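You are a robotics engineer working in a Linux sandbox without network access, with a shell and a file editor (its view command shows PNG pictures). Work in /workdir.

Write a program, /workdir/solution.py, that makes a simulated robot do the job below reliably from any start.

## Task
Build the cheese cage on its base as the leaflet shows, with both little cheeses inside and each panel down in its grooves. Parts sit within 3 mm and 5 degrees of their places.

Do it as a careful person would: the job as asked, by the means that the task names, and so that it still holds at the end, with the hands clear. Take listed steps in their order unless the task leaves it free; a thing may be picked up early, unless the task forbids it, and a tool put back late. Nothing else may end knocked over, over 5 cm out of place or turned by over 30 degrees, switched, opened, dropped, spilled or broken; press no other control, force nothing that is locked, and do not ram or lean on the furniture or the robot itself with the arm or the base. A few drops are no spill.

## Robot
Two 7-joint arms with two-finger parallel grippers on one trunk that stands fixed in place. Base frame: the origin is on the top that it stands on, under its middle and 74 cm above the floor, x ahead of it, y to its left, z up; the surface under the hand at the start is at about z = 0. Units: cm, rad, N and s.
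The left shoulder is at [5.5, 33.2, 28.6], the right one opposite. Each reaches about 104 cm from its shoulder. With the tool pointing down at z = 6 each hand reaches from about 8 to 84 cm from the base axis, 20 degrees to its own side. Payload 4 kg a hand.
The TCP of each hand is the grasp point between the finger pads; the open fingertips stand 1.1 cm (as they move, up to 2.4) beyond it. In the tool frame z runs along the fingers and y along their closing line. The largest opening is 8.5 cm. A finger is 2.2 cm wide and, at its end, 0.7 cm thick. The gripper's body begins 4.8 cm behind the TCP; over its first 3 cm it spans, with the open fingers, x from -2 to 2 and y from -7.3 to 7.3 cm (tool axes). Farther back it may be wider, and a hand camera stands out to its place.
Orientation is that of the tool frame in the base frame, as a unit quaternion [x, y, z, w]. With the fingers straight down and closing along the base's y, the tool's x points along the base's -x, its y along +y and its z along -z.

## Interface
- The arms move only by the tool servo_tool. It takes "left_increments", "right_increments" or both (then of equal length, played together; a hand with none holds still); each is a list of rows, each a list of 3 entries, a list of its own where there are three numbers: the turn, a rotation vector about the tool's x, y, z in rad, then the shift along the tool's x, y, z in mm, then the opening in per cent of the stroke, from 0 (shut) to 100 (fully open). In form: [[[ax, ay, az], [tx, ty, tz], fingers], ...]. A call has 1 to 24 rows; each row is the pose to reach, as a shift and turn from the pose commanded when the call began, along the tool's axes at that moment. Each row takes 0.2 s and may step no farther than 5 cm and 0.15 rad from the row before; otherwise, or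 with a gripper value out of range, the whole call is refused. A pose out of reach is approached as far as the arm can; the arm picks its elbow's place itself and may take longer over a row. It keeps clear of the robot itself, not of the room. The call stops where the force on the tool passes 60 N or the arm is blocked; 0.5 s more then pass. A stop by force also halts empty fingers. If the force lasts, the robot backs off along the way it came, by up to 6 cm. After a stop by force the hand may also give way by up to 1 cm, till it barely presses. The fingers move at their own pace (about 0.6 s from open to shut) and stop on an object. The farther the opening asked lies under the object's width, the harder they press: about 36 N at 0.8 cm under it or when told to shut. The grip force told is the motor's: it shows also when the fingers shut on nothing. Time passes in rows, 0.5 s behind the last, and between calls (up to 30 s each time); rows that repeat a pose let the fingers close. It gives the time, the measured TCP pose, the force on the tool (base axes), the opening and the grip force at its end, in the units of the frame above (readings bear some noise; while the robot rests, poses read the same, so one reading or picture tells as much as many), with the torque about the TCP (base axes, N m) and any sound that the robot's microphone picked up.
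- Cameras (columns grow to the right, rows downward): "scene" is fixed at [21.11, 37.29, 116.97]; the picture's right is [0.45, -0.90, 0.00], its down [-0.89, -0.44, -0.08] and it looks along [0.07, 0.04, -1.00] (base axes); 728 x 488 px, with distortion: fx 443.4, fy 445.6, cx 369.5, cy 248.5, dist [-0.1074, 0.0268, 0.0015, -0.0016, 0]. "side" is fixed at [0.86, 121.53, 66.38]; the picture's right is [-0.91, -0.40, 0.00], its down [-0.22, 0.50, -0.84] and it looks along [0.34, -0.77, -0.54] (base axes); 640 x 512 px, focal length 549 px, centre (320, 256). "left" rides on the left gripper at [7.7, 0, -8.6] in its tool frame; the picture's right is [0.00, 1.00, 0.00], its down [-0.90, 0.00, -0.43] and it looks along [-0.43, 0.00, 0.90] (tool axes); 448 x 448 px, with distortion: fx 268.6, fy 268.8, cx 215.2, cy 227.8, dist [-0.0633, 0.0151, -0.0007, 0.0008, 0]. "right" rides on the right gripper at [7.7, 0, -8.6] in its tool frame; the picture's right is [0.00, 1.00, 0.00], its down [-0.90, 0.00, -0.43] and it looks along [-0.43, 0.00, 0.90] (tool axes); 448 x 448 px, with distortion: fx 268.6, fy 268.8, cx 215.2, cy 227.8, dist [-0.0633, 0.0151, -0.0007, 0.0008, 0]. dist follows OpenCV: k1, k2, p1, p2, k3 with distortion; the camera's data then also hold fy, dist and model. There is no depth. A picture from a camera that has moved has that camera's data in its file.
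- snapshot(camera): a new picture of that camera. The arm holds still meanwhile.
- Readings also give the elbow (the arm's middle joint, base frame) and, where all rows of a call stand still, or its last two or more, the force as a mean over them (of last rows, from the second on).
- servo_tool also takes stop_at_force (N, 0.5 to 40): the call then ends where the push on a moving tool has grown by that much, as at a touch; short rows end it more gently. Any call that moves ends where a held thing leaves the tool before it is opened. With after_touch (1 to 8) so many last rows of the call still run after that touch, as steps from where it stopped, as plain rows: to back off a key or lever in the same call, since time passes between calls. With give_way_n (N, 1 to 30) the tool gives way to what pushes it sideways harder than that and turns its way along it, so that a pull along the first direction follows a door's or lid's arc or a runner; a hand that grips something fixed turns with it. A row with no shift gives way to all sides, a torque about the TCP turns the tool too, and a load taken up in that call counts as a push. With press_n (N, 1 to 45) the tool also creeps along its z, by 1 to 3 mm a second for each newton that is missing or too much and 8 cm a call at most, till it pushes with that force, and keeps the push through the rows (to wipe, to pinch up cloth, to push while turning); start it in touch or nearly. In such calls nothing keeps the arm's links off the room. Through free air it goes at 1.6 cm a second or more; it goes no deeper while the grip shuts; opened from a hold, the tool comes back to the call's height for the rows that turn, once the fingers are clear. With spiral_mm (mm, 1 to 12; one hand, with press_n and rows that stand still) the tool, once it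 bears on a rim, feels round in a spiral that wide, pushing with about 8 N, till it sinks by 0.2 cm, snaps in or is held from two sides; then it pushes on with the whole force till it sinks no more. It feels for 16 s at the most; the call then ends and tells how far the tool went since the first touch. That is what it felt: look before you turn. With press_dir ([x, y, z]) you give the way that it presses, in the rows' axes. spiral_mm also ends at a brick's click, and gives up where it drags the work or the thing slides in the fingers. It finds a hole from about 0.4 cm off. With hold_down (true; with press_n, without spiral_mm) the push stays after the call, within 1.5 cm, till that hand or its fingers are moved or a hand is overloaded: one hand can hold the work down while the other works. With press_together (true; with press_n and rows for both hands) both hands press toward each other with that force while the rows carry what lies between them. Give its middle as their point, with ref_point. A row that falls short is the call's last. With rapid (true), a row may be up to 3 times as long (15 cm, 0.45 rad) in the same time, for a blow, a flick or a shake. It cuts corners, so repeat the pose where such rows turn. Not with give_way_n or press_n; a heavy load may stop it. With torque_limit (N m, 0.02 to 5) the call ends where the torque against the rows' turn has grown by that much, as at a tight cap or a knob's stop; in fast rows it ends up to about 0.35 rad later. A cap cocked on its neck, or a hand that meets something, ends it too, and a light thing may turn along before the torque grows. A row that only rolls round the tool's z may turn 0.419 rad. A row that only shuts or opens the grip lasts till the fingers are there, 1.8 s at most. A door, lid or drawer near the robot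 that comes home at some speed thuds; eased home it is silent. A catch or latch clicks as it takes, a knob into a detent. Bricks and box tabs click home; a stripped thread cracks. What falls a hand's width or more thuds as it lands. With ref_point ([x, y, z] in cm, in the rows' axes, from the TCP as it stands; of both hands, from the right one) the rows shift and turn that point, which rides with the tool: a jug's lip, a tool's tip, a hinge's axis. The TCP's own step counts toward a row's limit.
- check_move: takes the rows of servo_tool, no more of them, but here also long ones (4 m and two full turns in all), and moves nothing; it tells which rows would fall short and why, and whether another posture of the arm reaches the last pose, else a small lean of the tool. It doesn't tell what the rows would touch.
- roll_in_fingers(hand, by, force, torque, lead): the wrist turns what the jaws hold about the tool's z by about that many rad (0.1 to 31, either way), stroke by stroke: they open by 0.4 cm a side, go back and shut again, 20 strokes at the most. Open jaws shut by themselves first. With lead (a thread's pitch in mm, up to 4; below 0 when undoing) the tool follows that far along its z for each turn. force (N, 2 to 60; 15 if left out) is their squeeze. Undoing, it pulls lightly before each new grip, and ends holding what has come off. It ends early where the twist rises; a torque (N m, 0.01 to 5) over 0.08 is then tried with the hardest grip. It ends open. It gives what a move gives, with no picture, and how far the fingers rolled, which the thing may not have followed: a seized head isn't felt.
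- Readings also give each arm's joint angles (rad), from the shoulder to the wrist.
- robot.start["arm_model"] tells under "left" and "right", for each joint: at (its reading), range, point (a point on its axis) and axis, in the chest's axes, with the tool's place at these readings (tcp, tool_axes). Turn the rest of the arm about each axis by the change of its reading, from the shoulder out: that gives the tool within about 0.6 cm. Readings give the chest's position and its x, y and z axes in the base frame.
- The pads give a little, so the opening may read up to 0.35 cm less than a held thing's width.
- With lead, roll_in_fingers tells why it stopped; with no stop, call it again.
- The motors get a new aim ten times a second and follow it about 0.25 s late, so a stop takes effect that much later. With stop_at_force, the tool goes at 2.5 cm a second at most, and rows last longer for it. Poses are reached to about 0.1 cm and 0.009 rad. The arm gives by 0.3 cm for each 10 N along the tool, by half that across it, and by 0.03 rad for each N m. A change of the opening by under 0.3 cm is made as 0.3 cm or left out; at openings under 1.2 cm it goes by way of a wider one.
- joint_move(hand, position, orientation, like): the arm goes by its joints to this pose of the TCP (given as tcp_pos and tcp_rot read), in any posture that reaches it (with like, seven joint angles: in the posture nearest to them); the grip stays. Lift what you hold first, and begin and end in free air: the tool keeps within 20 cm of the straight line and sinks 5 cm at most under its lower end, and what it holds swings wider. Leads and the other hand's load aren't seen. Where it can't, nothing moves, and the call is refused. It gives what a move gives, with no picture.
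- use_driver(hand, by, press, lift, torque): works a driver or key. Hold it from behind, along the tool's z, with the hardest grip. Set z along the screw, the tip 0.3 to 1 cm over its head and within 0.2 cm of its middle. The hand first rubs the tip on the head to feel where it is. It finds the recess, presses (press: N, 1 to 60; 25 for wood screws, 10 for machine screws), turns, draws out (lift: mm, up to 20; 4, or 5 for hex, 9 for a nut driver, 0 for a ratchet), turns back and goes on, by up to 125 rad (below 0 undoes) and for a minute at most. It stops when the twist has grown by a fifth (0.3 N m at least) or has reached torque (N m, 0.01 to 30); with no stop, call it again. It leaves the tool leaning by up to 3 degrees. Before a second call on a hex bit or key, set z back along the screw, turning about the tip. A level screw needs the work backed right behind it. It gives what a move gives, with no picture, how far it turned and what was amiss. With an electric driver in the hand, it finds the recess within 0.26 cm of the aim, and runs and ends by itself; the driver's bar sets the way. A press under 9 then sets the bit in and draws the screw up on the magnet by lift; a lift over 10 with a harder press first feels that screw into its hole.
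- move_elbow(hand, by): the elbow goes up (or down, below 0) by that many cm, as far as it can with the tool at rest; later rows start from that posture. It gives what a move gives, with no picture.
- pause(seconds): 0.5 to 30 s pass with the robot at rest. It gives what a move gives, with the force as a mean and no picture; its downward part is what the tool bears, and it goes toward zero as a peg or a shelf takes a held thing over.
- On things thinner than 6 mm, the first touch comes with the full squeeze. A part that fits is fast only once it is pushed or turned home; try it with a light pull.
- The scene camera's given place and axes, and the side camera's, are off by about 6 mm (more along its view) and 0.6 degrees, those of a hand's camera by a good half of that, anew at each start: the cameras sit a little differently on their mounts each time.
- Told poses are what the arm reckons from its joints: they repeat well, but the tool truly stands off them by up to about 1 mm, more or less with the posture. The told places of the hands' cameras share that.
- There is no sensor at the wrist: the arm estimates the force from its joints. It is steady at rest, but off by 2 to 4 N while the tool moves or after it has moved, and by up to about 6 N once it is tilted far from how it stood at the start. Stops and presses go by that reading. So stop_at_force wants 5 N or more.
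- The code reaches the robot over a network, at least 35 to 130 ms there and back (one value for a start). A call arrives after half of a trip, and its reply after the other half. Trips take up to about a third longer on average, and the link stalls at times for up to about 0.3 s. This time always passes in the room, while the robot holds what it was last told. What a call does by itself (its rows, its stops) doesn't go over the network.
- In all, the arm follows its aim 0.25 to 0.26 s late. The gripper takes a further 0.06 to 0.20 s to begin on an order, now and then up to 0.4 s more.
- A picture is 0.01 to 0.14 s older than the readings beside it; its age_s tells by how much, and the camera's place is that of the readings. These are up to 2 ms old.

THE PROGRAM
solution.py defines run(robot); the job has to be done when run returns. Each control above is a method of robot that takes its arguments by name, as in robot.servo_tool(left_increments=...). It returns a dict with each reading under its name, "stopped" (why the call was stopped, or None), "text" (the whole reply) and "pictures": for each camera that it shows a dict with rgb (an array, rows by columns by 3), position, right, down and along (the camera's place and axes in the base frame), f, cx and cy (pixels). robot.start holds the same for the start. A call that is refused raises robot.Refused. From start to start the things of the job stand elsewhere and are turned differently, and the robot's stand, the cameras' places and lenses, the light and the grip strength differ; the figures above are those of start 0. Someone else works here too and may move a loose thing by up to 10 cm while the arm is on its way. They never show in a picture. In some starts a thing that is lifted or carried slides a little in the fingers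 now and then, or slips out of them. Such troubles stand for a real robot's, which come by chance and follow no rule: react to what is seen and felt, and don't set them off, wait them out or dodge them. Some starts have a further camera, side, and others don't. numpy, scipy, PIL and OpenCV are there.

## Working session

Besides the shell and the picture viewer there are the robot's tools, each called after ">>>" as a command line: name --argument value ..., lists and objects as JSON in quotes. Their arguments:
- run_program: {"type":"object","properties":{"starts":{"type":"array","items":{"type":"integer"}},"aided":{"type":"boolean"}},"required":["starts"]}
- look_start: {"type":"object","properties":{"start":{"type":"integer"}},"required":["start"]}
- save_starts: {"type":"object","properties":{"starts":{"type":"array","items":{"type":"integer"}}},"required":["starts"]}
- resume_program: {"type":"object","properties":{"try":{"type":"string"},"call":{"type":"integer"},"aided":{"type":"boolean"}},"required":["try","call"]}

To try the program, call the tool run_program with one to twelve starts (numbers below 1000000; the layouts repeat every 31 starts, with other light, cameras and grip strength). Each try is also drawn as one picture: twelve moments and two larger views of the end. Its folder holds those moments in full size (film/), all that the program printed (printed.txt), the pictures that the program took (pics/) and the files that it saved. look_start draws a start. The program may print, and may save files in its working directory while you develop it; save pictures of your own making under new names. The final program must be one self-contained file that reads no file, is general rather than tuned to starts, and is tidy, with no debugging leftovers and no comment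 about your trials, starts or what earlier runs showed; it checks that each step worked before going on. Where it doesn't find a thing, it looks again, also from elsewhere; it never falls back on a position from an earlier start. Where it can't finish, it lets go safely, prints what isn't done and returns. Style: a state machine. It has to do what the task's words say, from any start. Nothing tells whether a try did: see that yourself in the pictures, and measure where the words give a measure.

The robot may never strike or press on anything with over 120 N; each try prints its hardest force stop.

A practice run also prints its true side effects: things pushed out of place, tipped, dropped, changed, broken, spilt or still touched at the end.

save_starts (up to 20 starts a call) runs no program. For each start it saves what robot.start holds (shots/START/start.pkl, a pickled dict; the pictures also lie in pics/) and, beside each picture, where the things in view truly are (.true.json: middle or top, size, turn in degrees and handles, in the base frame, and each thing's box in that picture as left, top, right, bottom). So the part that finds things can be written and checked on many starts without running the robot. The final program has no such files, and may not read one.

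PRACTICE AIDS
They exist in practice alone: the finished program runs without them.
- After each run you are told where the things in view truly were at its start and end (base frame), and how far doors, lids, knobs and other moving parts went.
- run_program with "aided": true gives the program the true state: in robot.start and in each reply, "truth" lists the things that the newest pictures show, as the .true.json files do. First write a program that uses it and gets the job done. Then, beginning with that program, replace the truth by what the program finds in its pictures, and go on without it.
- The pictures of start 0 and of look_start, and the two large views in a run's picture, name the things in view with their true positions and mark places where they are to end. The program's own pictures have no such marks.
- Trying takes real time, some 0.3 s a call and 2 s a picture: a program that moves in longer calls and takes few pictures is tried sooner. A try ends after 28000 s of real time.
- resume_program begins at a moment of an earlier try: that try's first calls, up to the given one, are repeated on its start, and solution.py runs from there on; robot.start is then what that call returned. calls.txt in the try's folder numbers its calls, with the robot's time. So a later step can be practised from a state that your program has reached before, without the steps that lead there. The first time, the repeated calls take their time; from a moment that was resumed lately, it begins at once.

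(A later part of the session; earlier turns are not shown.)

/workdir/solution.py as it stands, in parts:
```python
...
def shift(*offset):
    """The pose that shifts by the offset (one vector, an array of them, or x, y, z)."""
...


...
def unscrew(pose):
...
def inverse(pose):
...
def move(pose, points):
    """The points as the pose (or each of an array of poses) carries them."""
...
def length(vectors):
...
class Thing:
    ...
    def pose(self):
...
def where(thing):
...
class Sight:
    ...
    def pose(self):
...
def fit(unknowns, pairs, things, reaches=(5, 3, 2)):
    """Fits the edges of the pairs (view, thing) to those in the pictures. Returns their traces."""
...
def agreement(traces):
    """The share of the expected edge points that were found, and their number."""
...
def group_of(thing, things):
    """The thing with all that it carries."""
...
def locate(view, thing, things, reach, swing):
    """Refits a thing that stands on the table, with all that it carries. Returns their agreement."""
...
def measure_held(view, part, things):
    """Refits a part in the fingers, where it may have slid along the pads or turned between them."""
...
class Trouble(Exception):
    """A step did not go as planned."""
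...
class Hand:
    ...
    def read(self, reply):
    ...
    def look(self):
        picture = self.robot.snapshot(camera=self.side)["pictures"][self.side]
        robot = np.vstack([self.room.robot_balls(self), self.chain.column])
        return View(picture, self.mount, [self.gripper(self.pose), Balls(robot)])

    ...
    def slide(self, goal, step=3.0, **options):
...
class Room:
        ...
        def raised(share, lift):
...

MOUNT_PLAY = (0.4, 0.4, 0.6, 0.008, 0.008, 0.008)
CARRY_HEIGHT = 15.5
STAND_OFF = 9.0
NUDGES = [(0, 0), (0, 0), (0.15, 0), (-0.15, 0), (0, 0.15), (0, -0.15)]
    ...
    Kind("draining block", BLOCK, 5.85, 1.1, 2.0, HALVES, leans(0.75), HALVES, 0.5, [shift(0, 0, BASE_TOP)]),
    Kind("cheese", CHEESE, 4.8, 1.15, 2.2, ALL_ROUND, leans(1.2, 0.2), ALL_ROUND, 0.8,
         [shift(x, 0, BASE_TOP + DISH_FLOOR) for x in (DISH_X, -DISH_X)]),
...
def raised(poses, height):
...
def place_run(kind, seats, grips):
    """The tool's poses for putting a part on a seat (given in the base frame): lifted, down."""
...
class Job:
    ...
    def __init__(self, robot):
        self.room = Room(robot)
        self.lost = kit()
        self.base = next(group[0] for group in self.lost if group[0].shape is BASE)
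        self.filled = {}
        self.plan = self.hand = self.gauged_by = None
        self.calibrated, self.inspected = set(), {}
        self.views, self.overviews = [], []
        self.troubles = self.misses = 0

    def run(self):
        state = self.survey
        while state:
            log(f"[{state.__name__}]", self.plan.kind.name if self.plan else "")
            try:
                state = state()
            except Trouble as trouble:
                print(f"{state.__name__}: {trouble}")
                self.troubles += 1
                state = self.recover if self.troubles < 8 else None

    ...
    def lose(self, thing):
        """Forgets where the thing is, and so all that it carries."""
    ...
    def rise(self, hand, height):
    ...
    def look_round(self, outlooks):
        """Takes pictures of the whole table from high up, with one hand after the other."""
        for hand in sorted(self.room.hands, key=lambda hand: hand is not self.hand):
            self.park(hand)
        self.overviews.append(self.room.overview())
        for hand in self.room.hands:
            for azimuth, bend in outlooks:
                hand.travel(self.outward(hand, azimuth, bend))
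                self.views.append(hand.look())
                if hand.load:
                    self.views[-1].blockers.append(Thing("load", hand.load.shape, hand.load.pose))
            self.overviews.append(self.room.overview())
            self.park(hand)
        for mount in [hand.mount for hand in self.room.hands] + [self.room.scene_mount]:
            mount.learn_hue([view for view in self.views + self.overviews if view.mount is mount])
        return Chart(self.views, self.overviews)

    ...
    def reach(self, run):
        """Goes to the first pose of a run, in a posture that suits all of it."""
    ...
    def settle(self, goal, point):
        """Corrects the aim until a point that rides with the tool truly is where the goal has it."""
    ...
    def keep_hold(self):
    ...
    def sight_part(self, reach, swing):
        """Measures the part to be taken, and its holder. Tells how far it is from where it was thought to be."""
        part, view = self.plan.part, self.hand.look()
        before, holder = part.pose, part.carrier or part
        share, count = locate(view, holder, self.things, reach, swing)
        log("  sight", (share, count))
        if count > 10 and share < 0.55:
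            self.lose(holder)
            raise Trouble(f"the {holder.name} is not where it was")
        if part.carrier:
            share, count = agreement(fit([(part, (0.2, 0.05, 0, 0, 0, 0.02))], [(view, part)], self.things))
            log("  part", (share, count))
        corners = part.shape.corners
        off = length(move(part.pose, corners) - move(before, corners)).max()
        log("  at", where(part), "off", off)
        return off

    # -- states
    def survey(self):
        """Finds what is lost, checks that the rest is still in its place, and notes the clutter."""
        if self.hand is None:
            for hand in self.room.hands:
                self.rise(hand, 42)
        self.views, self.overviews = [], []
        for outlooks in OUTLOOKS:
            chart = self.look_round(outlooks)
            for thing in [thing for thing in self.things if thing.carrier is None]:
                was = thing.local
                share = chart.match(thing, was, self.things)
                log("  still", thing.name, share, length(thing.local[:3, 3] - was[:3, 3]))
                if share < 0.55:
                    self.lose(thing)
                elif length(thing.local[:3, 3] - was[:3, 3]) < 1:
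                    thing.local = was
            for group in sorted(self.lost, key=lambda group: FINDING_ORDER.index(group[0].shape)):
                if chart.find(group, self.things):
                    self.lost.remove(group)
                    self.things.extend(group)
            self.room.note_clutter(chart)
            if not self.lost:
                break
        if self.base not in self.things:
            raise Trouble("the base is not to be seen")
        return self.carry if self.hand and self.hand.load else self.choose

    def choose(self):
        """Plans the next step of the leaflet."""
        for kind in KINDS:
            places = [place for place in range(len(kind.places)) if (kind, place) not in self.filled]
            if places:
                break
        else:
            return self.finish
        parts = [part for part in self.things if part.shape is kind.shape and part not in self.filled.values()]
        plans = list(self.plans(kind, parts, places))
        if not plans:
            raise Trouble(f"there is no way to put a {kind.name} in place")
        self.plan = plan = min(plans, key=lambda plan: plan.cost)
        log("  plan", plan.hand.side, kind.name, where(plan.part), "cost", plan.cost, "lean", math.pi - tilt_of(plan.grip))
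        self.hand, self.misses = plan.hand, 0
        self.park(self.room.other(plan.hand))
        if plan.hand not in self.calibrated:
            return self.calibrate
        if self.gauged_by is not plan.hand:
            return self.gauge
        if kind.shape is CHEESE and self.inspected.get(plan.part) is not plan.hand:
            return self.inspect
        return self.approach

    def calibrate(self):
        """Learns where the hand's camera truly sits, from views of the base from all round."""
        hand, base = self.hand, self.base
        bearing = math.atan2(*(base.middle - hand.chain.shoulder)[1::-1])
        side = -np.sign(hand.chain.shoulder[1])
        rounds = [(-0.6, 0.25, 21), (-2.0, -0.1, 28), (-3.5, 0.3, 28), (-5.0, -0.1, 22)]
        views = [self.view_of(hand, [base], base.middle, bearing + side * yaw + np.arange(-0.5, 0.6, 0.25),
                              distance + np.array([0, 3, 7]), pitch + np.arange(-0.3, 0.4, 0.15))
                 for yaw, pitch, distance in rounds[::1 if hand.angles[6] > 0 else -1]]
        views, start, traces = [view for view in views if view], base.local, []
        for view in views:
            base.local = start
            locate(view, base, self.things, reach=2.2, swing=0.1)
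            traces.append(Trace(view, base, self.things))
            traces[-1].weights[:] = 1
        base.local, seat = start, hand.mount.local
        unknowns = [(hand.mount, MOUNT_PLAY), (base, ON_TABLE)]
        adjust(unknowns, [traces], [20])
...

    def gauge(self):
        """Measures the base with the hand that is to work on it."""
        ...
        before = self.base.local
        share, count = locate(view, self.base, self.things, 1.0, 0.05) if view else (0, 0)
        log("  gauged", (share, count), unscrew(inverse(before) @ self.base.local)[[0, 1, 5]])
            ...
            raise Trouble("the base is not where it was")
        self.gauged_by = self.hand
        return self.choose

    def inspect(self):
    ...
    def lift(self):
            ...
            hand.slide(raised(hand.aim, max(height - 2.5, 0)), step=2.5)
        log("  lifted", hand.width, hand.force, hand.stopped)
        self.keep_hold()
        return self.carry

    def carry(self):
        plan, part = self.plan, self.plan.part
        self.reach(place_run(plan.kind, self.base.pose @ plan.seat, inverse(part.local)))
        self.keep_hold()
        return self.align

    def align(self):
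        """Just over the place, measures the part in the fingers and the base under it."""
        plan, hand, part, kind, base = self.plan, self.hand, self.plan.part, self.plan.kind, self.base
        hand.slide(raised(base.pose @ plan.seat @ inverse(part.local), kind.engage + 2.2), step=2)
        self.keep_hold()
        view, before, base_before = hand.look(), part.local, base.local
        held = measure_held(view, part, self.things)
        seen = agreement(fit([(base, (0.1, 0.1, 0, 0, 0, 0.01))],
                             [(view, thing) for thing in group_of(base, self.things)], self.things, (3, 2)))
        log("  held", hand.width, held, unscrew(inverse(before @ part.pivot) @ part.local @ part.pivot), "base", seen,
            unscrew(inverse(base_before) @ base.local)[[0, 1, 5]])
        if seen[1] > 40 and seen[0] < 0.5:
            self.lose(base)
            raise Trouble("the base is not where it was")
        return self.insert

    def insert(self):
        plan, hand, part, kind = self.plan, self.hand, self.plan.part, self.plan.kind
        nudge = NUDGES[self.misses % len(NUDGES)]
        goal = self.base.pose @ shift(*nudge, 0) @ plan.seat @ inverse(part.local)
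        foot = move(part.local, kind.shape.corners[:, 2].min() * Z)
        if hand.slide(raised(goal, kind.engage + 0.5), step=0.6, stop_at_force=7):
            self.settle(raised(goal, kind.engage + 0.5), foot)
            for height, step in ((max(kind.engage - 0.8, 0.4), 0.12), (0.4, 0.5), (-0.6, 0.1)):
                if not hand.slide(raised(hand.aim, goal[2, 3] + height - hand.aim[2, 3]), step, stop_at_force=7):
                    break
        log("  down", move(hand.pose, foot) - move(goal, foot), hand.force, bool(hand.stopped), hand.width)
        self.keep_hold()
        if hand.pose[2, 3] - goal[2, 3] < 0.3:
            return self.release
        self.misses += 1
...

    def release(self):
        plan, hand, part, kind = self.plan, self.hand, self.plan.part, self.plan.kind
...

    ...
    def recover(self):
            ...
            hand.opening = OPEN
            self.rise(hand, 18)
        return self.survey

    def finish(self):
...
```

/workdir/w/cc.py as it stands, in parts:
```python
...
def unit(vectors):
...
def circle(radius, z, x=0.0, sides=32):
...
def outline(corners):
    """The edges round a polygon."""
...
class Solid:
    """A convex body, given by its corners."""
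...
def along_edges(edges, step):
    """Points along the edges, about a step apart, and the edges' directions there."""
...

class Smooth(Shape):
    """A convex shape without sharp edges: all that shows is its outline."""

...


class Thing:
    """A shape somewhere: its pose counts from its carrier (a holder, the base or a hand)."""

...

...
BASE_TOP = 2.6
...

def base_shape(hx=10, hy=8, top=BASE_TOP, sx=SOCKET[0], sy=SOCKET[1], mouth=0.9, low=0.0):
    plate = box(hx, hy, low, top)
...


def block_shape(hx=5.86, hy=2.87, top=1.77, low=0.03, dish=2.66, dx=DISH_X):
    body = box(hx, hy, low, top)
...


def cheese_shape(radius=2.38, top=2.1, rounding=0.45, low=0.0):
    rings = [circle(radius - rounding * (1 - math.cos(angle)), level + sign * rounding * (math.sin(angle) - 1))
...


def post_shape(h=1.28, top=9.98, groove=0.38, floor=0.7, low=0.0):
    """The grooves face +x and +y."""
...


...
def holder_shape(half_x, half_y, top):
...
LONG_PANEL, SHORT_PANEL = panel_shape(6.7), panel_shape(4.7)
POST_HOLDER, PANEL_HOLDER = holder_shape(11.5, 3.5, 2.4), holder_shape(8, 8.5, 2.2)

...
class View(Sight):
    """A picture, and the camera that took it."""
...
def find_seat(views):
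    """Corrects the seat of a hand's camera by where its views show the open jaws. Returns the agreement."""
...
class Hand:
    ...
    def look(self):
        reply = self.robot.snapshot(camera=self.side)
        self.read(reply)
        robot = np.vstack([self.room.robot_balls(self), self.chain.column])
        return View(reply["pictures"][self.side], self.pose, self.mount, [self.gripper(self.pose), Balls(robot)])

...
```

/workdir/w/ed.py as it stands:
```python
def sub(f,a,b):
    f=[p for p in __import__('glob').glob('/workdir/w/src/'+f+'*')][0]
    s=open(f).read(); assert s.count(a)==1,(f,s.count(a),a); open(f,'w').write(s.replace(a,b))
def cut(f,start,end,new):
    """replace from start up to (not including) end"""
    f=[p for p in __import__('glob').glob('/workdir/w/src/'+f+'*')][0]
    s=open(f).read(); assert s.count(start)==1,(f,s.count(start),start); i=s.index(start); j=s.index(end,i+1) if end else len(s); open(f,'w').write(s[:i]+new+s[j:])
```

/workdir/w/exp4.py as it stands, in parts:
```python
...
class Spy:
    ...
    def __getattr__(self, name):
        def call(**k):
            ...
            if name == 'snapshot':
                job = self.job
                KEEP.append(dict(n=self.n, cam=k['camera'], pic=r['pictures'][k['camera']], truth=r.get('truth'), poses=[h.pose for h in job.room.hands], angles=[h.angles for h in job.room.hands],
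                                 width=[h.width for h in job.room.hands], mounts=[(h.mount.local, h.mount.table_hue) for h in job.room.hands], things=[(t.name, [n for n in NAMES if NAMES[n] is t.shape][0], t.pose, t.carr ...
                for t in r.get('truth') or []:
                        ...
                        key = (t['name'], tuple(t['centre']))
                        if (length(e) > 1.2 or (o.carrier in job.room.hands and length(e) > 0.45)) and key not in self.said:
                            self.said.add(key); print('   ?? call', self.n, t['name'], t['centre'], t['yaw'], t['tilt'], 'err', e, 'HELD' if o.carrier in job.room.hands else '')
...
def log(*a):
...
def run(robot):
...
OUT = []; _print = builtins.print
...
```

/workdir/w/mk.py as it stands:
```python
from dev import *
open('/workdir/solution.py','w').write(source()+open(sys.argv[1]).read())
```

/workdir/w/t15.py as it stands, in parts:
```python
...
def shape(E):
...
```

View /workdir/w/a.png

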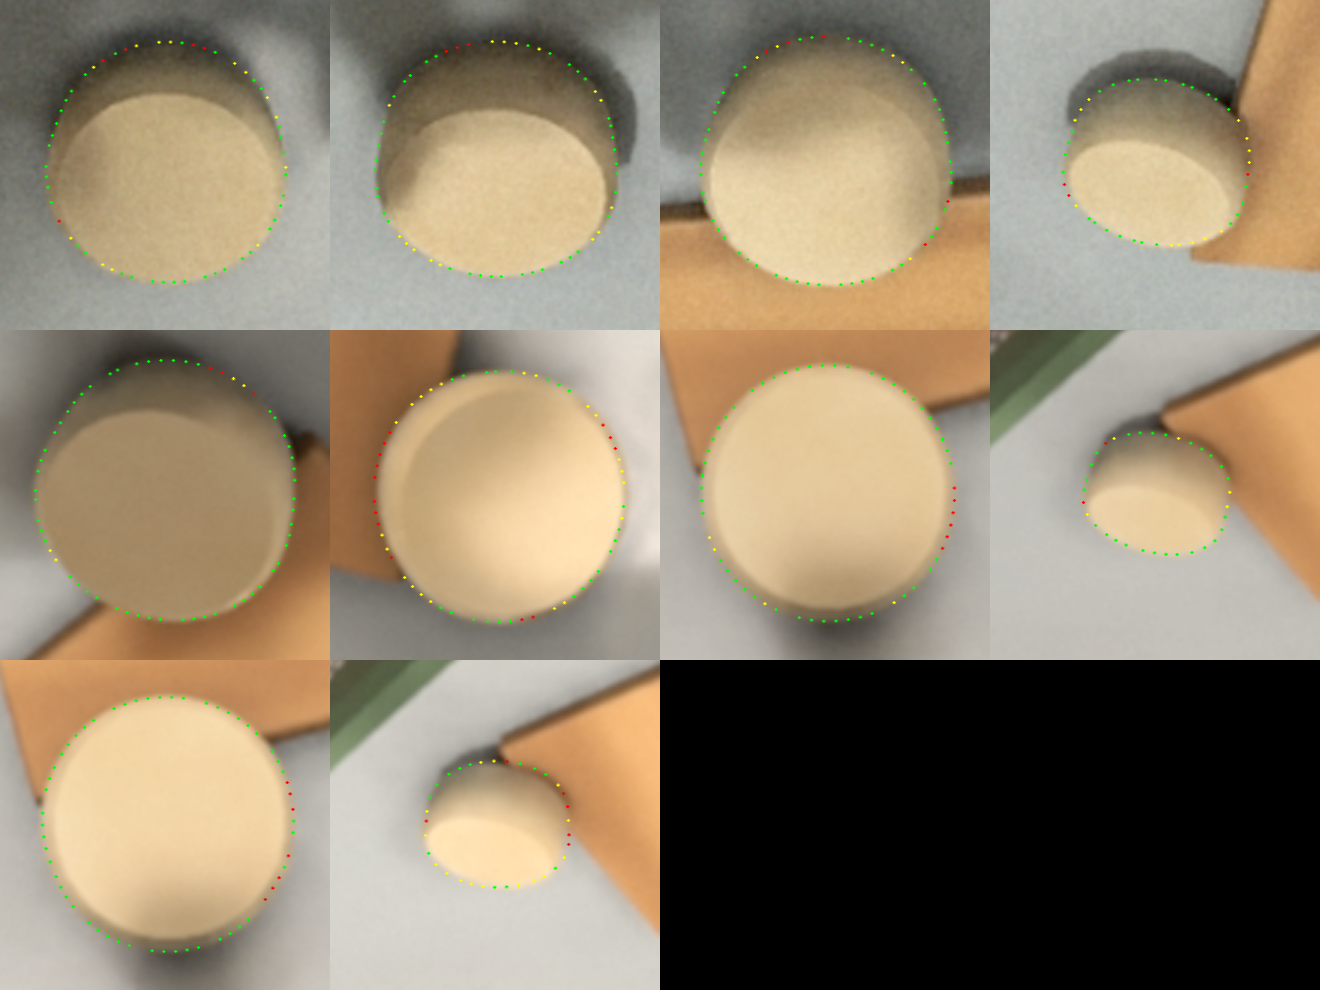

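```bash
cd /workdir/w; python3 - <<'E'
from ed import *
cut('10','class Smooth','class Thing:','''class Barrel(Shape):
    """A convex shape with a smooth side, whose outline shows besides its edges."""

    def edges_from(self, eye):
        rays, ahead = self.corners - eye, unit(self.middle - eye)
        flat = rays @ np.linalg.svd(ahead[None])[2][1:].T / (rays @ ahead)[:, None]
        points, tangents = along_edges(outline(self.corners[ConvexHull(flat).vertices]), 0.2)
        aside = cKDTree(self.points).query(points)[0] > 0.15
        return np.vstack([self.points, points[aside]]), np.vstack([self.tangents, tangents[aside]])


''')
cut('20','def cheese_shape','def post_shape','''def cheese_shape(radius=2.4, top=2.1, face=2.15, low=0.0, power=2.2):
    rings = [circle(radius - (radius - face) * abs(level) ** power, low + (top - low) * (1 + level) / 2)
             for level in np.linspace(-1, 1, 7)]
    return Barrel("cream", [Solid(*rings)], outline(rings[0]) + outline(rings[-1]))


''')
sub('20','hx=5.86, hy=2.87, top=1.77, low=0.03, dish=2.66','hx=5.86, hy=2.875, top=1.77, low=0.02, dish=2.665')
sub('20','holder_shape(11.5, 3.5, 2.4), holder_shape(8, 8.5, 2.2)','holder_shape(11.5, 3.5, 2.38), holder_shape(7.99, 8.49, 2.18)')
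sub('20','top=BASE_TOP, sx','top=2.58, sx')
E
python3 t22.py; python3 t20.py 012_start124 | paste - - | grep cheese;  python3 dims.py cheese '012*'
```

```text
69 73 0.81 [-0.04 -0.03  0.14] 3 0
98 101 0.80 [0.08 0.03 0.11] 12 13
126 130 0.63 [-0.03 -0.07  0.  ] 12 13
172 175 0.75 [-0.09 -0.06  0.01] 13 13
225 228 0.68 [-0.08 -0.03  0.06] 13 13
  options (1.67 75) (1.58 77) (1.48 76)	86 cheese 0.76 [ 0.09  0.1  -0.01] err [-0.07  0.02  0.04] tilt 1/4
  options (1.63 76) (1.53 79) (1.44 79)	117 cheese 0.77 [0.03 0.09 0.  ] err [-0.05 -0.01 -0.02] tilt 0/0
  options (1.62 75) (1.50 78) (1.41 79)	122 cheese 0.75 [0.05 0.02 0.  ] err [-0.11 -0.03 -0.05] tilt 13/5
  options (1.66 77) (1.54 77) (1.48 79)	127 cheese 0.77 [ 0.07 -0.01  0.  ] err [-0.04  0.01 -0.07] tilt 17/7
cheese 1 share 0.82 radius=2.398(0.030) top=2.105(0.100) face=2.117(0.029) low=-0.011(0.115) power=2.224(0.149)
cheese 1 share 0.88 radius=2.388(0.030) top=2.157(0.099) face=2.088(0.023) low=-0.060(0.115) power=2.232(0.147)
```

```bash
cd /workdir/w; python3 - <<'E'
from ed import *
sub('20','face=2.15','face=2.11')
sub('70','MOUNT_PLAY = (0.4, 0.4, 0.6, 0.008, 0.008, 0.008)\n','')
sub('70','CHEESE, 4.8, 1.15,','CHEESE, 4.8, 1.45,')
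sub('70','        self.calibrated, self.inspected = set(), {}\n','        self.calibrated, self.inspected = set(), {}\n')
sub('70','''        for mount in [hand.mount for hand in self.room.hands]''','''        for hand in set(self.room.hands) - self.calibrated:
            share = find_seat([view for view in self.views if view.mount is hand.mount])
            log("  seat", hand.side, share)
            if share > 0.6:
                self.calibrated.add(hand)
        for mount in [hand.mount for hand in self.room.hands]''')
sub('70','''        if plan.hand not in self.calibrated:
            return self.calibrate
''','')
cut('70','    def calibrate(self):','    def gauge(self):','')
sub('70','count > 10 and share < 0.55','count > 10 and share < 0.42')
sub('70','''1.0, 0.05) if view''','''1.2, 0.06) if view''')
sub('70','''        self.gauged_by = self.hand
        return self.choose
''','''        self.gauged_by = self.hand
        return self.carry if self.hand.load else self.choose
''')
sub('70','''        if share < 0.55:
            self.lose(part)''','''        if share < 0.42:
            self.lose(part)''')
cut('70','        log("  lifted"','    def release(self)','''        log("  lifted", hand.width, hand.force, hand.stopped)
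        self.sight_load(hand.look())
        return self.carry

    def carry(self):
        plan, part = self.plan, self.plan.part
        self.reach(place_run(plan.kind, self.base.pose @ plan.seat, inverse(part.local)))
        self.keep_hold()
        return self.align

    def align(self):
        """Just over the place, measures the part in the fingers and the base under it."""
        plan, hand, part, kind, base = self.plan, self.hand, self.plan.part, self.plan.kind, self.base
        for _ in range(3):
            hover = raised(base.pose @ plan.seat, kind.engage + 2.2)
            hand.slide(hover @ inverse(part.local), step=2)
            view, before = hand.look(), base.local
            self.sight_load(view)
            pairs = [(view, thing) for thing in group_of(base, self.things)]
            share, count = agreement(fit([(base, (0.1, 0.1, 0, 0, 0, 0.01))], pairs, self.things, (4, 3, 2)))
            if count > 40 and share < 0.6:
                base.local = before
                share, count = locate(view, base, self.things, 1.5, 0.1)
            log("  base", (share, count), unscrew(inverse(before) @ base.local)[[0, 1, 5]])
            if count > 40 and share < 0.45:
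                self.lose(base)
                raise Trouble("the base is not where it was")
            if count <= 40:
                self.gauged_by = None
            if apart(kind.shape, raised(base.pose @ plan.seat, kind.engage + 2.2), part.pose) < 0.7:
                break
        return self.insert

    def insert(self):
        """Lowers the part gently until it rests; takes it up again if that is too high."""
        plan, hand, part, kind = self.plan, self.hand, self.plan.part, self.plan.kind
        nudge = NUDGES[self.misses % len(NUDGES)]
        goal = self.base.pose @ shift(*nudge, 0) @ plan.seat @ inverse(part.local)
        foot = move(part.local, kind.shape.corners[:, 2].min() * Z)

        def lower(height, step):
            return hand.slide(raised(hand.aim, goal[2, 3] + height - hand.aim[2, 3]), step, stop_at_force=7)

        if hand.slide(raised(goal, kind.engage + 0.5), step=0.6, stop_at_force=7):
            self.settle(raised(goal, kind.engage + 0.5), foot)
            if kind.engage < 2 or (lower(kind.engage - 0.7, 0.12) and self.sight_load(hand.look()) < 0.35
                                   and lower(0.4, 0.5)):
                lower(-0.6, 0.11)
        log("  down", move(hand.pose, foot) - move(goal, foot), hand.force, bool(hand.stopped), hand.width)
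        self.keep_hold()
        if hand.pose[2, 3] - goal[2, 3] < 0.3:
            return self.release
        self.misses += 1
        if self.misses > 2 * len(NUDGES):
            raise Trouble(f"the {kind.name} won't go down")
        hand.slide(raised(hand.aim, goal[2, 3] + kind.engage + 2.2 - hand.aim[2, 3]), step=1)
        return self.align if self.gauged_by else self.gauge

''')
sub('70','''        corners = part.shape.corners
        off = length(move(part.pose, corners) - move(before, corners)).max()
        log("  at", where(part), "off", off)
        return off
''','''        log("  at", where(part), "off", apart(part.shape, before, part.pose))
        return apart(part.shape, before, part.pose)

    def sight_load(self, view):
        """Measures the part in the fingers. Tells how far it has slid there."""
        part = self.plan.part
        self.keep_hold()
        before = part.local
        share = measure_held(view, part, self.things)
        log("  held", self.hand.width, share, unscrew(inverse(inverse(self.plan.grip) @ part.pivot) @ part.local @ part.pivot)[[0, 2, 4, 5]],
            "slid", apart(part.shape, before, part.local))
        return apart(part.shape, before, part.local)
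''')
sub('10','''class Thing:''','''def apart(shape, pose, other):
    """How far any corner of the shape lies apart in two poses."""
    return length(move(pose, shape.corners) - move(other, shape.corners)).max()


class Thing:''')
sub('70','''            self.rise(hand, 18)
        return self.survey
''','''            self.rise(hand, 18)
        return self.survey if self.lost else self.carry if hand and hand.load else self.choose
''')
sub('70','self.troubles < 8','self.troubles < 5')
s=open('exp4.py').read()
s=s.replace("job = self.job\n","job = self.job\n                for h in job.room.hands: h.read(r)\n")
s=s.replace("if (length(e) > 1.2 or (o.carrier in job.room.hands and length(e) > 0.45))","if (length(e) > 1.5 or (o.carrier in job.room.hands and length(e) > 0.4))").replace("[:900]","[:700]")
open('exp4.py','w').write(s)
E
python3 mk.py exp4.py; python3 undef.py ../solution.py
```

```text
undefined {}
unused ['BLOCK_TOP', 'CHEESE_RADIUS', 'CHEESE_TOP', 'POST_HALF']
```

>>> run_program --starts '[124,128,125,126]' --aided true

```text
start 124: the program crashed; ended at 14 s after 6 calls; force stops 0; side effects: none; picture: runs/013_start124/film.png
truly, at the start (base frame, cm): cheese cage base middle [27.1, 42.6, 1.6], turned -176.0 degrees; grooved post middle [18.4, 73.5, 6.6], turned -84.0 degrees; grooved post middle [19.1, 67.6, 6.6], turned -84.0 degrees; grooved post middle [19.7, 61.6, 6.6], turned -84.0 degrees; grooved post middle [20.3, 55.6, 6.6], turned -84.0 degrees; draining block middle [33.0, 74.7, 0.9], turned 108.0 degrees; little cheese middle [44.1, 19.7, 1.1], turned 76.0 degrees; little cheese middle [16.6, 2.1, 1.5], turned -36.0 degrees; long gauze panel middle [25.1, 13.0, 5.6], turned -15.0 degrees; long gauze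 panel middle [26.3, 17.3, 5.6], turned -15.0 degrees; short gauze panel middle [27.4, 21.5, 5.6], turned -15.0 degrees; short gauze panel middle [28.6, 25.7, 5.6], turned -15.0 degrees; cage roof middle [53.9, 68.3, 2.7], turned -104.0 degrees; post holder middle [19.4, 64.6, 1.2], turned -84.0 degrees; panel holder middle [26.9, 19.4, 1.1], turned -15.0 degrees; oak stave middle [31.3, -19.3, 5.2], turned -90.0 degrees
truly, at the end (base frame, cm): cheese cage base middle [27.1, 42.6, 1.6], turned -176.0 degrees; grooved post middle [18.4, 73.5, 6.6], turned -84.0 degrees; grooved post middle [19.1, 67.6, 6.6], turned -84.0 degrees; grooved post middle [19.7, 61.6, 6.6], turned -84.0 degrees; grooved post middle [20.3, 55.6, 6.6], turned -84.0 degrees; draining block middle [33.0, 74.7, 0.9], turned 108.0 degrees; little cheese middle [44.1, 19.7, 1.1], turned 76.0 degrees; little cheese middle [16.6, 2.1, 1.5], turned -36.0 degrees; long gauze panel middle [25.1, 13.0, 5.6], turned -15.0 degrees; long gauze panel middle [26.3, 17.3, 5.6], turned -15.0 degrees; short gauze panel middle [27.4, 21.5, 5.6], turned -15.0 degrees; short gauze panel middle [28.6, 25.7, 5.6], turned -15.0 degrees; cage roof middle [53.9, 68.3, 2.7], turned -104.0 degrees
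placed 0 troubles 0 cpu 0 | 
Traceback (most recent call last):
  File "solution.py", line 1689, in run
    try: job.run()
         ~~~~~~~^^
  File "solution.py", line 1291, in run
    state = state()
  File "solution.py", line 1446, in survey
    chart = self.look_round(outlooks)
  File "solution.py", line 1332, in look_round
    self.overviews.append(self.room.overview())
                          ~~~~~~~~~~~~~~~~~~^^
  File "solution.py", line 1038, in overview
    picture = self.robot.snapshot(camera="scene")["pictures"]["scene"]
              ~~~~~~~~~~~~~~~~~~~^^^^^^^^^^^^^^^^
  File "solution.py", line 1670, in call
    for h in job.room.hands: h.read(r)
                             ~~~~~~^^^
  File "solution.py", line 960, in read
    self.pose = shift(reply[f"{self.side}_tcp_pos"])
                      ~~~~~^^^^^^^^^^^^^^^^^^^^^^^^
KeyError: 'left_tcp_pos'

start 128: the program crashed; ended at 16 s after 7 calls; force stops 0; side effects: none; picture: runs/013_start128/film.png
truly, at the start (base frame, cm): cheese cage base middle [43.4, -2.9, 1.6], turned 109.0 degrees; grooved post middle [11.2, -14.1, 6.6], turned -27.0 degrees; grooved post middle [16.5, -16.8, 6.6], turned -27.0 degrees; grooved post middle [21.9, -19.6, 6.6], turned -27.0 degrees; grooved post middle [27.2, -22.4, 6.6], turned -27.0 degrees; draining block middle [16.3, -4.9, 0.9], turned -4.0 degrees; little cheese middle [83.0, -14.1, 1.5], turned -171.0 degrees; little cheese middle [83.3, 4.7, 1.1], turned 0.0 degrees; long gauze panel middle [72.6, -5.2, 5.6], turned 91.0 degrees; long gauze panel middle [68.2, -5.3, 5.6], turned 91.0 degrees; short gauze panel middle [63.8, -5.4, 5.6], turned 91.0 degrees; short gauze panel middle [59.4, -5.5, 5.6], turned 91.0 degrees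; cage roof middle [15.1, 14.8, 2.7], turned 9.0 degrees; leaflet middle [58.4, 24.1, 13.3], turned 8.0 degrees; panel holder middle [66.0, -5.4, 1.1], turned 91.0 degrees; post holder middle [19.2, -18.2, 1.2], turned -27.0 degrees
truly, at the end (base frame, cm): cheese cage base middle [43.4, -2.9, 1.6], turned 109.0 degrees; grooved post middle [11.2, -14.1, 6.6], turned -27.0 degrees; grooved post middle [16.5, -16.8, 6.6], turned -27.0 degrees; grooved post middle [21.9, -19.6, 6.6], turned -27.0 degrees; grooved post middle [27.2, -22.4, 6.6], turned -27.0 degrees; draining block middle [16.3, -4.9, 0.9], turned -4.0 degrees; little cheese middle [83.0, -14.1, 1.5], turned -171.0 degrees; little cheese middle [83.3, 4.7, 1.1], turned 0.0 degrees; long gauze panel middle [72.6, -5.2, 5.6], turned 91.0 degrees; long gauze panel middle [68.2, -5.3, 5.6], turned 91.0 degrees; short gauze panel middle [63.8, -5.4, 5.6], turned 91.0 degrees; short gauze panel middle [59.4, -5.5, 5.6], turned 91.0 degrees; cage roof middle [15.1, 14.8, 2.7], turned 9.0 degrees; leaflet middle [15.0, 58.1, 13.3], turned 180.0 degrees
placed 0 troubles 0 cpu 0 | 
Traceback (most recent call last):
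  File "solution.py", line 1689, in run
    try: job.run()
         ~~~~~~~^^
  File "solution.py", line 1291, in run
    state = state()
  File "solution.py", line 1446, in survey
    chart = self.look_round(outlooks)
  File "solution.py", line 1332, in look_round
    self.overviews.append(self.room.overview())
                          ~~~~~~~~~~~~~~~~~~^^
  File "solution.py", line 1038, in overview
    picture = self.robot.snapshot(camera="scene")["pictures"]["scene"]
              ~~~~~~~~~~~~~~~~~~~^^^^^^^^^^^^^^^^
  File "solution.py", line 1670, in call
    for h in job.room.hands: h.read(r)
                             ~~~~~~^^^
  File "solution.py", line 960, in read
    self.pose = shift(reply[f"{self.side}_tcp_pos"])
                      ~~~~~^^^^^^^^^^^^^^^^^^^^^^^^
KeyError: 'left_tcp_pos'

start 125: the program crashed; ended at 15 s after 7 calls; force stops 0; side effects: none; picture: runs/013_start125/film.png
truly, at the start (base frame, cm): cheese cage base middle [43.7, -20.8, 1.6], turned 105.0 degrees; grooved post middle [7.6, -19.4, 6.6], turned 19.0 degrees; grooved post middle [13.2, -17.4, 6.6], turned 19.0 degrees; grooved post middle [18.9, -15.5, 6.6], turned 19.0 degrees; grooved post middle [24.6, -13.5, 6.6], turned 19.0 degrees; draining block middle [26.1, -3.3, 0.9], turned -171.0 degrees; little cheese middle [58.6, 2.3, 1.1], turned -99.0 degrees; little cheese middle [77.1, -31.2, 1.1], turned 145.0 degrees; long gauze panel middle [72.2, -12.7, 5.6], turned 88.0 degrees; long gauze panel middle [67.8, -12.5, 5.6], turned 88.0 degrees; short gauze panel middle [63.4, -12.4, 5.6], turned 88.0 degrees; short gauze panel middle [59.0, -12.2, 5.6], turned 88.0 degrees; cage roof middle [24.3, 18.0, 2.7], turned -6.0 degrees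; leaflet middle [59.6, 22.5, 13.3], turned -5.0 degrees; panel holder middle [65.6, -12.5, 1.1], turned 88.0 degrees; post holder middle [16.1, -16.5, 1.2], turned 19.0 degrees
truly, at the end (base frame, cm): cheese cage base middle [43.7, -20.8, 1.6], turned 105.0 degrees; grooved post middle [7.6, -19.4, 6.6], turned 19.0 degrees; grooved post middle [13.2, -17.4, 6.6], turned 19.0 degrees; grooved post middle [18.9, -15.5, 6.6], turned 19.0 degrees; grooved post middle [24.6, -13.5, 6.6], turned 19.0 degrees; draining block middle [26.1, -3.3, 0.9], turned -171.0 degrees; little cheese middle [58.6, 2.3, 1.1], turned -99.0 degrees; little cheese middle [77.1, -31.2, 1.1], turned 145.0 degrees; long gauze panel middle [72.2, -12.7, 5.6], turned 88.0 degrees; long gauze panel middle [67.8, -12.5, 5.6], turned 88.0 degrees; short gauze panel middle [63.4, -12.4, 5.6], turned 88.0 degrees; short gauze panel middle [59.0, -12.2, 5.6], turned 88.0 degrees; cage roof middle [24.3, 18.0, 2.7], turned -6.0 degrees; leaflet middle [15.0, 58.1, 13.3], turned 180.0 degrees
placed 0 troubles 0 cpu 0 | 
Traceback (most recent call last):
  File "solution.py", line 1689, in run
    try: job.run()
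         ~~~~~~~^^
  File "solution.py", line 1291, in run
    state = state()
  File "solution.py", line 1446, in survey
    chart = self.look_round(outlooks)
  File "solution.py", line 1332, in look_round
    self.overviews.append(self.room.overview())
                          ~~~~~~~~~~~~~~~~~~^^
  File "solution.py", line 1038, in overview
    picture = self.robot.snapshot(camera="scene")["pictures"]["scene"]
              ~~~~~~~~~~~~~~~~~~~^^^^^^^^^^^^^^^^
  File "solution.py", line 1670, in call
    for h in job.room.hands: h.read(r)
                             ~~~~~~^^^
  File "solution.py", line 960, in read
    self.pose = shift(reply[f"{self.side}_tcp_pos"])
                      ~~~~~^^^^^^^^^^^^^^^^^^^^^^^^
KeyError: 'left_tcp_pos'

start 126: the program crashed; ended at 15 s after 7 calls; force stops 0; side effects: none; picture: runs/013_start126/film.png
truly, at the start (base frame, cm): cheese cage base middle [44.3, -5.0, 1.6], turned -102.0 degrees; grooved post middle [11.2, -12.4, 6.6], turned -19.0 degrees; grooved post middle [16.9, -14.3, 6.6], turned -19.0 degrees; grooved post middle [22.6, -16.2, 6.6], turned -19.0 degrees; grooved post middle [28.3, -18.1, 6.6], turned -19.0 degrees; draining block middle [17.7, -1.7, 0.9], turned 14.0 degrees; little cheese middle [61.5, 8.1, 1.1], turned -14.0 degrees; little cheese middle [76.6, -20.2, 1.1], turned -14.0 degrees; long gauze panel middle [72.9, -5.7, 5.6], turned 95.0 degrees; long gauze panel middle [68.5, -6.1, 5.6], turned 95.0 degrees; short gauze panel middle [64.2, -6.5, 5.6], turned 95.0 degrees; short gauze panel middle [59.8, -6.9, 5.6], turned 95.0 degrees; cage roof middle [15.8, 13.2, 2.7], turned 1.0 degrees; leaflet middle [54.6, 25.7, 13.3], turned -9.0 degrees; panel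 holder middle [66.4, -6.3, 1.1], turned 95.0 degrees; post holder middle [19.7, -15.2, 1.2], turned -19.0 degrees
truly, at the end (base frame, cm): cheese cage base middle [44.3, -5.0, 1.6], turned -102.0 degrees; grooved post middle [11.2, -12.4, 6.6], turned -19.0 degrees; grooved post middle [16.9, -14.3, 6.6], turned -19.0 degrees; grooved post middle [22.6, -16.2, 6.6], turned -19.0 degrees; grooved post middle [28.3, -18.1, 6.6], turned -19.0 degrees; draining block middle [17.7, -1.7, 0.9], turned 14.0 degrees; little cheese middle [61.5, 8.1, 1.1], turned -14.0 degrees; little cheese middle [76.6, -20.2, 1.1], turned -14.0 degrees; long gauze panel middle [72.9, -5.7, 5.6], turned 95.0 degrees; long gauze panel middle [68.5, -6.1, 5.6], turned 95.0 degrees; short gauze panel middle [64.2, -6.5, 5.6], turned 95.0 degrees; short gauze panel middle [59.8, -6.9, 5.6], turned 95.0 degrees; cage roof middle [15.8, 13.2, 2.7], turned 1.0 degrees; leaflet middle [15.0, 58.1, 13.3], turned 180.0 degrees
placed 0 troubles 0 cpu 0 | 
Traceback (most recent call last):
  File "solution.py", line 1689, in run
    try: job.run()
         ~~~~~~~^^
  File "solution.py", line 1291, in run
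    state = state()
  File "solution.py", line 1446, in survey
    chart = self.look_round(outlooks)
  File "solution.py", line 1332, in look_round
    self.overviews.append(self.room.overview())
                          ~~~~~~~~~~~~~~~~~~^^
  File "solution.py", line 1038, in overview
    picture = self.robot.snapshot(camera="scene")["pictures"]["scene"]
              ~~~~~~~~~~~~~~~~~~~^^^^^^^^^^^^^^^^
  File "solution.py", line 1670, in call
    for h in job.room.hands: h.read(r)
                             ~~~~~~^^^
  File "solution.py", line 960, in read
    self.pose = shift(reply[f"{self.side}_tcp_pos"])
                      ~~~~~^^^^^^^^^^^^^^^^^^^^^^^^
KeyError: 'left_tcp_pos'
```

```bash
cd /workdir/w; python3 - <<'E'
from ed import *
sub('60','''        reply = self.robot.snapshot(camera=self.side)
        self.read(reply)
''','''        picture = self.robot.snapshot(camera=self.side)["pictures"][self.side]
''')
sub('60','View(reply["pictures"][self.side], self.pose','View(picture, self.pose')
s=open('exp4.py').read()
s=s.replace("                for h in job.room.hands: h.read(r)\n","")
s=s.replace("    try: job.run()\n","    try: job.run()\n    except Exception:\n        import traceback; OUT.append('CRASH ' + ' / '.join(l.strip() for l in traceback.format_exc().split('\\n')[-5:] if '^' not in l)); OUT.append('  ' + traceback.format_exc())\n")
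open('exp4.py','w').write(s)
E
python3 mk.py exp4.py
```

```text
(no output)
```

>>> run_program --starts '[124]' --aided true

```text
start 124: the program ran to its end; ended at 615 s after 391 calls; force stops 0; side effects: cc post2 is still touched; picture: runs/014_start124/film.png
truly, at the start (base frame, cm): cheese cage base middle [27.1, 42.6, 1.6], turned -176.0 degrees; grooved post middle [18.4, 73.5, 6.6], turned -84.0 degrees; grooved post middle [19.1, 67.6, 6.6], turned -84.0 degrees; grooved post middle [19.7, 61.6, 6.6], turned -84.0 degrees; grooved post middle [20.3, 55.6, 6.6], turned -84.0 degrees; draining block middle [33.0, 74.7, 0.9], turned 108.0 degrees; little cheese middle [44.1, 19.7, 1.1], turned 76.0 degrees; little cheese middle [16.6, 2.1, 1.5], turned -36.0 degrees; long gauze panel middle [25.1, 13.0, 5.6], turned -15.0 degrees; long gauze panel middle [26.3, 17.3, 5.6], turned -15.0 degrees; short gauze panel middle [27.4, 21.5, 5.6], turned -15.0 degrees; short gauze panel middle [28.6, 25.7, 5.6], turned -15.0 degrees; cage roof middle [53.9, 68.3, 2.7], turned -104.0 degrees; post holder middle [19.4, 64.6, 1.2], turned -84.0 degrees; panel holder middle [26.9, 19.4, 1.1], turned -15.0 degrees; oak stave middle [31.3, -19.3, 5.2], turned -90.0 degrees
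truly, at the end (base frame, cm): cheese cage base middle [27.1, 42.6, 1.6], turned -176.0 degrees; grooved post middle [34.1, 48.5, 6.8], turned -176.0 degrees; grooved post middle [34.9, 37.6, 6.8], turned 94.0 degrees; grooved post middle [19.9, 36.0, 8.4], turned 4.0 degrees; grooved post middle [19.2, 47.5, 6.8], turned -86.0 degrees; draining block middle [27.0, 42.6, 3.5], turned 4.0 degrees; little cheese middle [29.9, 42.8, 4.9], turned 65.0 degrees; little cheese middle [24.3, 42.4, 4.9], turned -15.0 degrees; long gauze panel middle [25.1, 13.0, 5.6], turned -15.0 degrees; long gauze panel middle [26.3, 17.3, 5.6], turned -15.0 degrees; short gauze panel middle [27.4, 21.5, 5.6], turned -15.0 degrees; short gauze panel middle [28.6, 25.7, 5.6], turned -15.0 degrees; cage roof middle [53.9, 68.3, 2.7], turned -104.0 degrees; panel holder middle [26.9, 19.4, 1.1], turned -15.0 degrees; post holder middle [19.4, 64.6, 1.2], turned -84.0 degrees; small beech board middle [12.8, -1.6, 0.4], turned -54.0 degrees
placed 6 troubles 5 cpu 45 | ?? call 112 little cheese [22.0, 3.6, 1.1] -33.0 0 err [ 5.42  1.53 -0.37] | grasp: the cheese is not where it was | ?? call 171 little cheese [24.3, 42.4, 7.2] -15.0 1 err [-0.04 -0.01 -0.64] HELD | ?? call 241 grooved post [20.3, 55.6, 18.9] -84.0 0 err [-0.05 -0.11 -2.48] HELD | ?? call 245 grooved post [19.4, 47.4, 8.2] -86.0 0 err [-0.04 -0.04 -2.43] HELD | ?? call 247 grooved post [19.3, 47.1, 9.5] -86.0 9 err [-0.06 -0.47 -1.15] HELD | ?? call 272 grooved post [20.1, 36.1, 10.5] 4.0 6 err [-0.   -0.51 -0.09] HELD | ?? call 281 grooved post [20.1, 36.1, 10.6] 4.0 6 err [ 0.07 -0.6  -0.  ] HELD | ?? call 288 grooved post [20.0, 36.1, 10.7] 3.0 6 err [-0.04 -0.57  0.1 ] HELD | ?? call 29
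```

```bash
cd /workdir/runs; grep -v '^\[\|options\|find' 014_start124/log.txt | cut -c1-110 | head -130
```

```text
  seat right 0.99
  seat left 1.00
  plan left draining block [33.25 74.76  0.9 ] 108 t0 cost 1.05 lean 0.30
  gauged (0.96 246) [-0.18  0.05 -0.  ]
  plan left draining block [33.25 74.76  0.9 ] 108 t0 cost 0.34 lean 0.30
  sight (0.96 258)
  at [33.09 74.72  0.9 ] 108 t0 off 0.19
  sight (0.90 353)
  at [33.08 74.69  0.9 ] 108 t0 off 0.07
  shut 5.80 [ 0.5  0.9 -1.5] None
  lifted 5.80 [ 1.1 -0.3 -4.7] None
  held 5.80 0.95 [-0.04  0.02  0.    0.  ] slid 0.05
  held 5.80 0.94 [0.07 0.4  0.05 0.  ] slid 0.71
  base (0.85 186) [-0.02 -0.02  0.  ]
  held 5.80 0.94 [0.07 0.4  0.05 0.  ] slid 0.01
  base (0.85 183) [-0.03 -0.03 -0.  ]
  down [-0.08 -0.02  0.03] [ 1.9 -0.4 -2.9] True 5.80
  verify (0.95 216) [-0.05 -0.    0.01  0.   -0.    0.  ] base (0.95 326) [ 0.05 -0.05 -0.  ] (0.96 217)
  plan left cheese [44.12 19.52  1.05] -0 t0 cost 0.75 lean 0.40
  cheese 0.83 [44.18 19.71  1.04] -0 t0
  plan left cheese [44.18 19.71  1.04] -0 t0 cost 0.22 lean 0.40
  sight (0.90 71)
  at [44.19 19.78  1.04] 0 t0 off 0.07
  sight (0.84 106)
  at [44.19 19.75  1.04] 0 t0 off 0.04
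  shut 4.56 [ 0.8 -0.3  2.5] None
  lifted 4.56 [ 2.7  0.1 -2.2] None
  held 4.56 0.86 [-0.04  0.11  0.01 -0.  ] slid 0.13
  held 4.56 0.82 [-0.05  0.13  0.01 -0.  ] slid 0.02
  base (0.92 571) [-0.01  0.06 -0.  ]
  down [-0.02  0.03 -0.09] [ 0.4 -0.6  0.9] True 4.56
  verify (0.97 81) [ 0.02  0.09 -0.   -0.   -0.   -0.  ] base (0.95 270) [ 0.05 -0.01  0.  ] (0.94 245) (0.97 
  plan left cheese [16.45  1.93  1.05] -0 t0 cost 2.14 lean 0.60
  cheese 0.89 [16.58  2.06  1.47] -1 t13
  plan left cheese [16.58  2.06  1.47] -1 t13 cost 1.01 lean 0.40
  sight (0.90 86)
  at [16.58  2.07  1.47] -1 t13 off 0.01
   ?? call 112 little cheese [22.0, 3.6, 1.1] -33.0 0 err [ 5.42  1.53 -0.37] 
  sight (0.35 123)
grasp: the cheese is not where it was
  still roof 0.88 0.05
  still base 0.93 0.15
  still post holder 0.85 0.02
  still panel holder 0.90 0.03
  plan left cheese [22.16  3.44  1.05] -0 t0 cost 0.90 lean 0.40
  cheese 0.80 [22.04  3.51  1.05] -60 t0
  plan left cheese [22.04  3.51  1.05] -60 t0 cost 0.31 lean 0.40
  sight (0.91 71)
  at [22.06  3.53  1.05] -60 t0 off 0.03
  sight (0.79 104)
  at [22.02  3.54  1.05] -60 t0 off 0.04
  shut 4.43 [2.5 0.9 0.1] None
  lifted 4.43 [ 2.3  0.9 -1.9] None
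  held 4.43 0.78 [-0.05  0.04  0.    0.  ] slid 0.06
   ?? call 171 little cheese [24.3, 42.4, 7.2] -15.0 1 err [-0.04 -0.01 -0.64] HELD
  held 4.40 0.84 [0.23 0.6  0.01 0.  ] slid 0.64
  base (0.92 533) [-0.05 -0.02 -0.  ]
  held 4.40 0.78 [0.21 0.64 0.   0.  ] slid 0.07
  base (0.91 545) [-0.02 -0.01  0.  ]
  down [ 0.06  0.08 -0.06] [ 3.3  0.1 -0.6] True 4.40
  verify (0.89 54) [ 0.02  0.06 -0.   -0.   -0.   -0.  ] base (0.94 231) [ 0.11 -0.02  0.  ] (0.90 183) (0.74 
  plan left post [18.61 73.65  6.54] -84 t0 cost 0.13 lean 0.00
  sight (0.95 353)
  part (0.93 72)
  at [18.49 73.59  6.54] -84 t0 off 0.13
  sight (0.91 366)
  part (0.91 125)
  at [18.44 73.55  6.54] -84 t0 off 0.06
  shut 2.60 [ 1.3 -1.  -2.1] None
  lifted 2.60 [ 0.9 -0.2 -2.4] None
  held 2.60 0.88 [0.03 0.02 0.01 0.  ] slid 0.09
  held 2.60 0.96 [0.01 0.04 0.01 0.  ] slid 0.04
  base (0.90 330) [-0.04  0.05 -0.  ]
  down [ 0.04  0.04 -0.04] [ 0.8 -0.1  0. ] True 2.60
  verify (0.95 143) [-0.03 -0.03  0.01  0.    0.   -0.  ] base (0.95 283) [-0.01 -0.05  0.  ] (0.95 192) (0.91
  plan left post [19.07 67.61  6.54] -84 t0 cost 0.30 lean 0.00
  sight (0.95 313)
  part (0.91 72)
  at [19.11 67.61  6.54] -84 t0 off 0.05
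  sight (0.93 365)
  part (0.94 126)
  at [19.07 67.61  6.54] -84 t0 off 0.05
  shut 2.60 [2.2 1.8 0. ] None
  lifted 2.60 [-0.1  1.1 -0.9] None
  held 2.60 0.92 [0.03 0.01 0.01 0.  ] slid 0.08
  held 2.60 0.95 [-0.05  0.33 -0.    0.  ] slid 0.36
  base (0.94 542) [-0.04 -0.04 -0.  ]
  down [ 0.03  0.   -0.08] [-0.1 -1.3 -1. ] True 2.60
  verify (0.93 87) [-0.06  0.03 -0.   -0.   -0.   -0.  ] base (0.99 154) [ 0.14  0.03 -0.  ] (0.94 182) (0.88 
  plan left post [20.31 55.7   6.54] -84 t0 cost 0.58 lean 0.45
  sight (0.97 252)
  part (0.97 60)
  at [20.36 55.74  6.54] -84 t0 off 0.07
  sight (0.90 273)
  part (0.93 66)
  at [20.33 55.69  6.54] -84 t0 off 0.07
  shut 2.60 [ 2.6  0.5 -0.5] None
  lifted 2.60 [ 1.5 -0.7 -2.8] None
   ?? call 241 grooved post [20.3, 55.6, 18.9] -84.0 0 err [-0.05 -0.11 -2.48] HELD
  held 2.60 0.68 [-0.1   0.02  0.    0.  ] slid 0.11
   ?? call 245 grooved post [19.4, 47.4, 8.2] -86.0 0 err [-0.04 -0.04 -2.43] HELD
  held 2.60 0.73 [ 0.09  1.48  0.16 -0.  ] slid 1.77
  base (0.89 755) [-0.11  0.11  0.  ]
   ?? call 247 grooved post [19.3, 47.1, 9.5] -86.0 9 err [-0.06 -0.47 -1.15] HELD
  held 2.60 0.98 [ 0.96  2.32  0.02 -0.  ] slid 1.78
  base (0.90 778) [-0.01  0.01 -0.  ]
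  held 2.60 0.95 [ 0.99  2.28  0.01 -0.  ] slid 0.06
  base (0.89 773) [ 0.01 -0.02  0.  ]
  down [-0.   -0.02  0.01] [1.  0.1 0. ] True 2.60
  verify (0.88 113) [-0.03  0.01 -0.   -0.   -0.    0.  ] base (0.92 219) [ 0.02 -0.06  0.  ] (0.89 125) (0.97
  plan left post [19.7  61.6   6.54] -84 t0 cost 2.41 lean 0.75
  sight (0.87 257)
  part (0.92 85)
  at [19.72 61.57  6.54] -84 t0 off 0.04
  sight (0.97 187)
  part (0.94 64)
  at [19.7  61.59  6.54] -85 t0 off 0.04
  shut 2.60 [ 1.1 -1.6 -0.5] None
  lifted 2.60 [ 0.8  0.5 -2.8] None
  held 2.60 1.00 [ 0.07 -0.    0.   -0.  ] slid 0.07
   ?? call 272 grooved post [20.1, 36.1, 10.5] 4.0 6 err [-0.   -0.51 -0.09] HELD
  held 2.60 1.00 [-0.14  0.01  0.   -0.  ] slid 0.22
  base (0.87 222) [-0.07  0.02 -0.  ]
  down [0.01 0.04 1.64] [ 2.7 -0.4  0.7] True 2.60
   ?? call 281 grooved post [20.1, 36.1, 10.6] 4.0 6 err [ 0.07 -0.6  -0.  ] HELD
  held 2.60 1.00 [-0.16  0.04  0.   -0.  ] slid 0.04
  base (0.82 227) [-0.02  0.01 -0.  ]
  down [0.02 0.06 1.62] [2.6 0.2 0.7] True 2.60
   ?? call 288 grooved post [20.0, 36.1, 10.7] 3.0 6 err [-0.04 -0.57  0.1 ] HELD
  held 2.60 1.00 [-0.17  0.05  0.   -0.  ] slid 0.02
```

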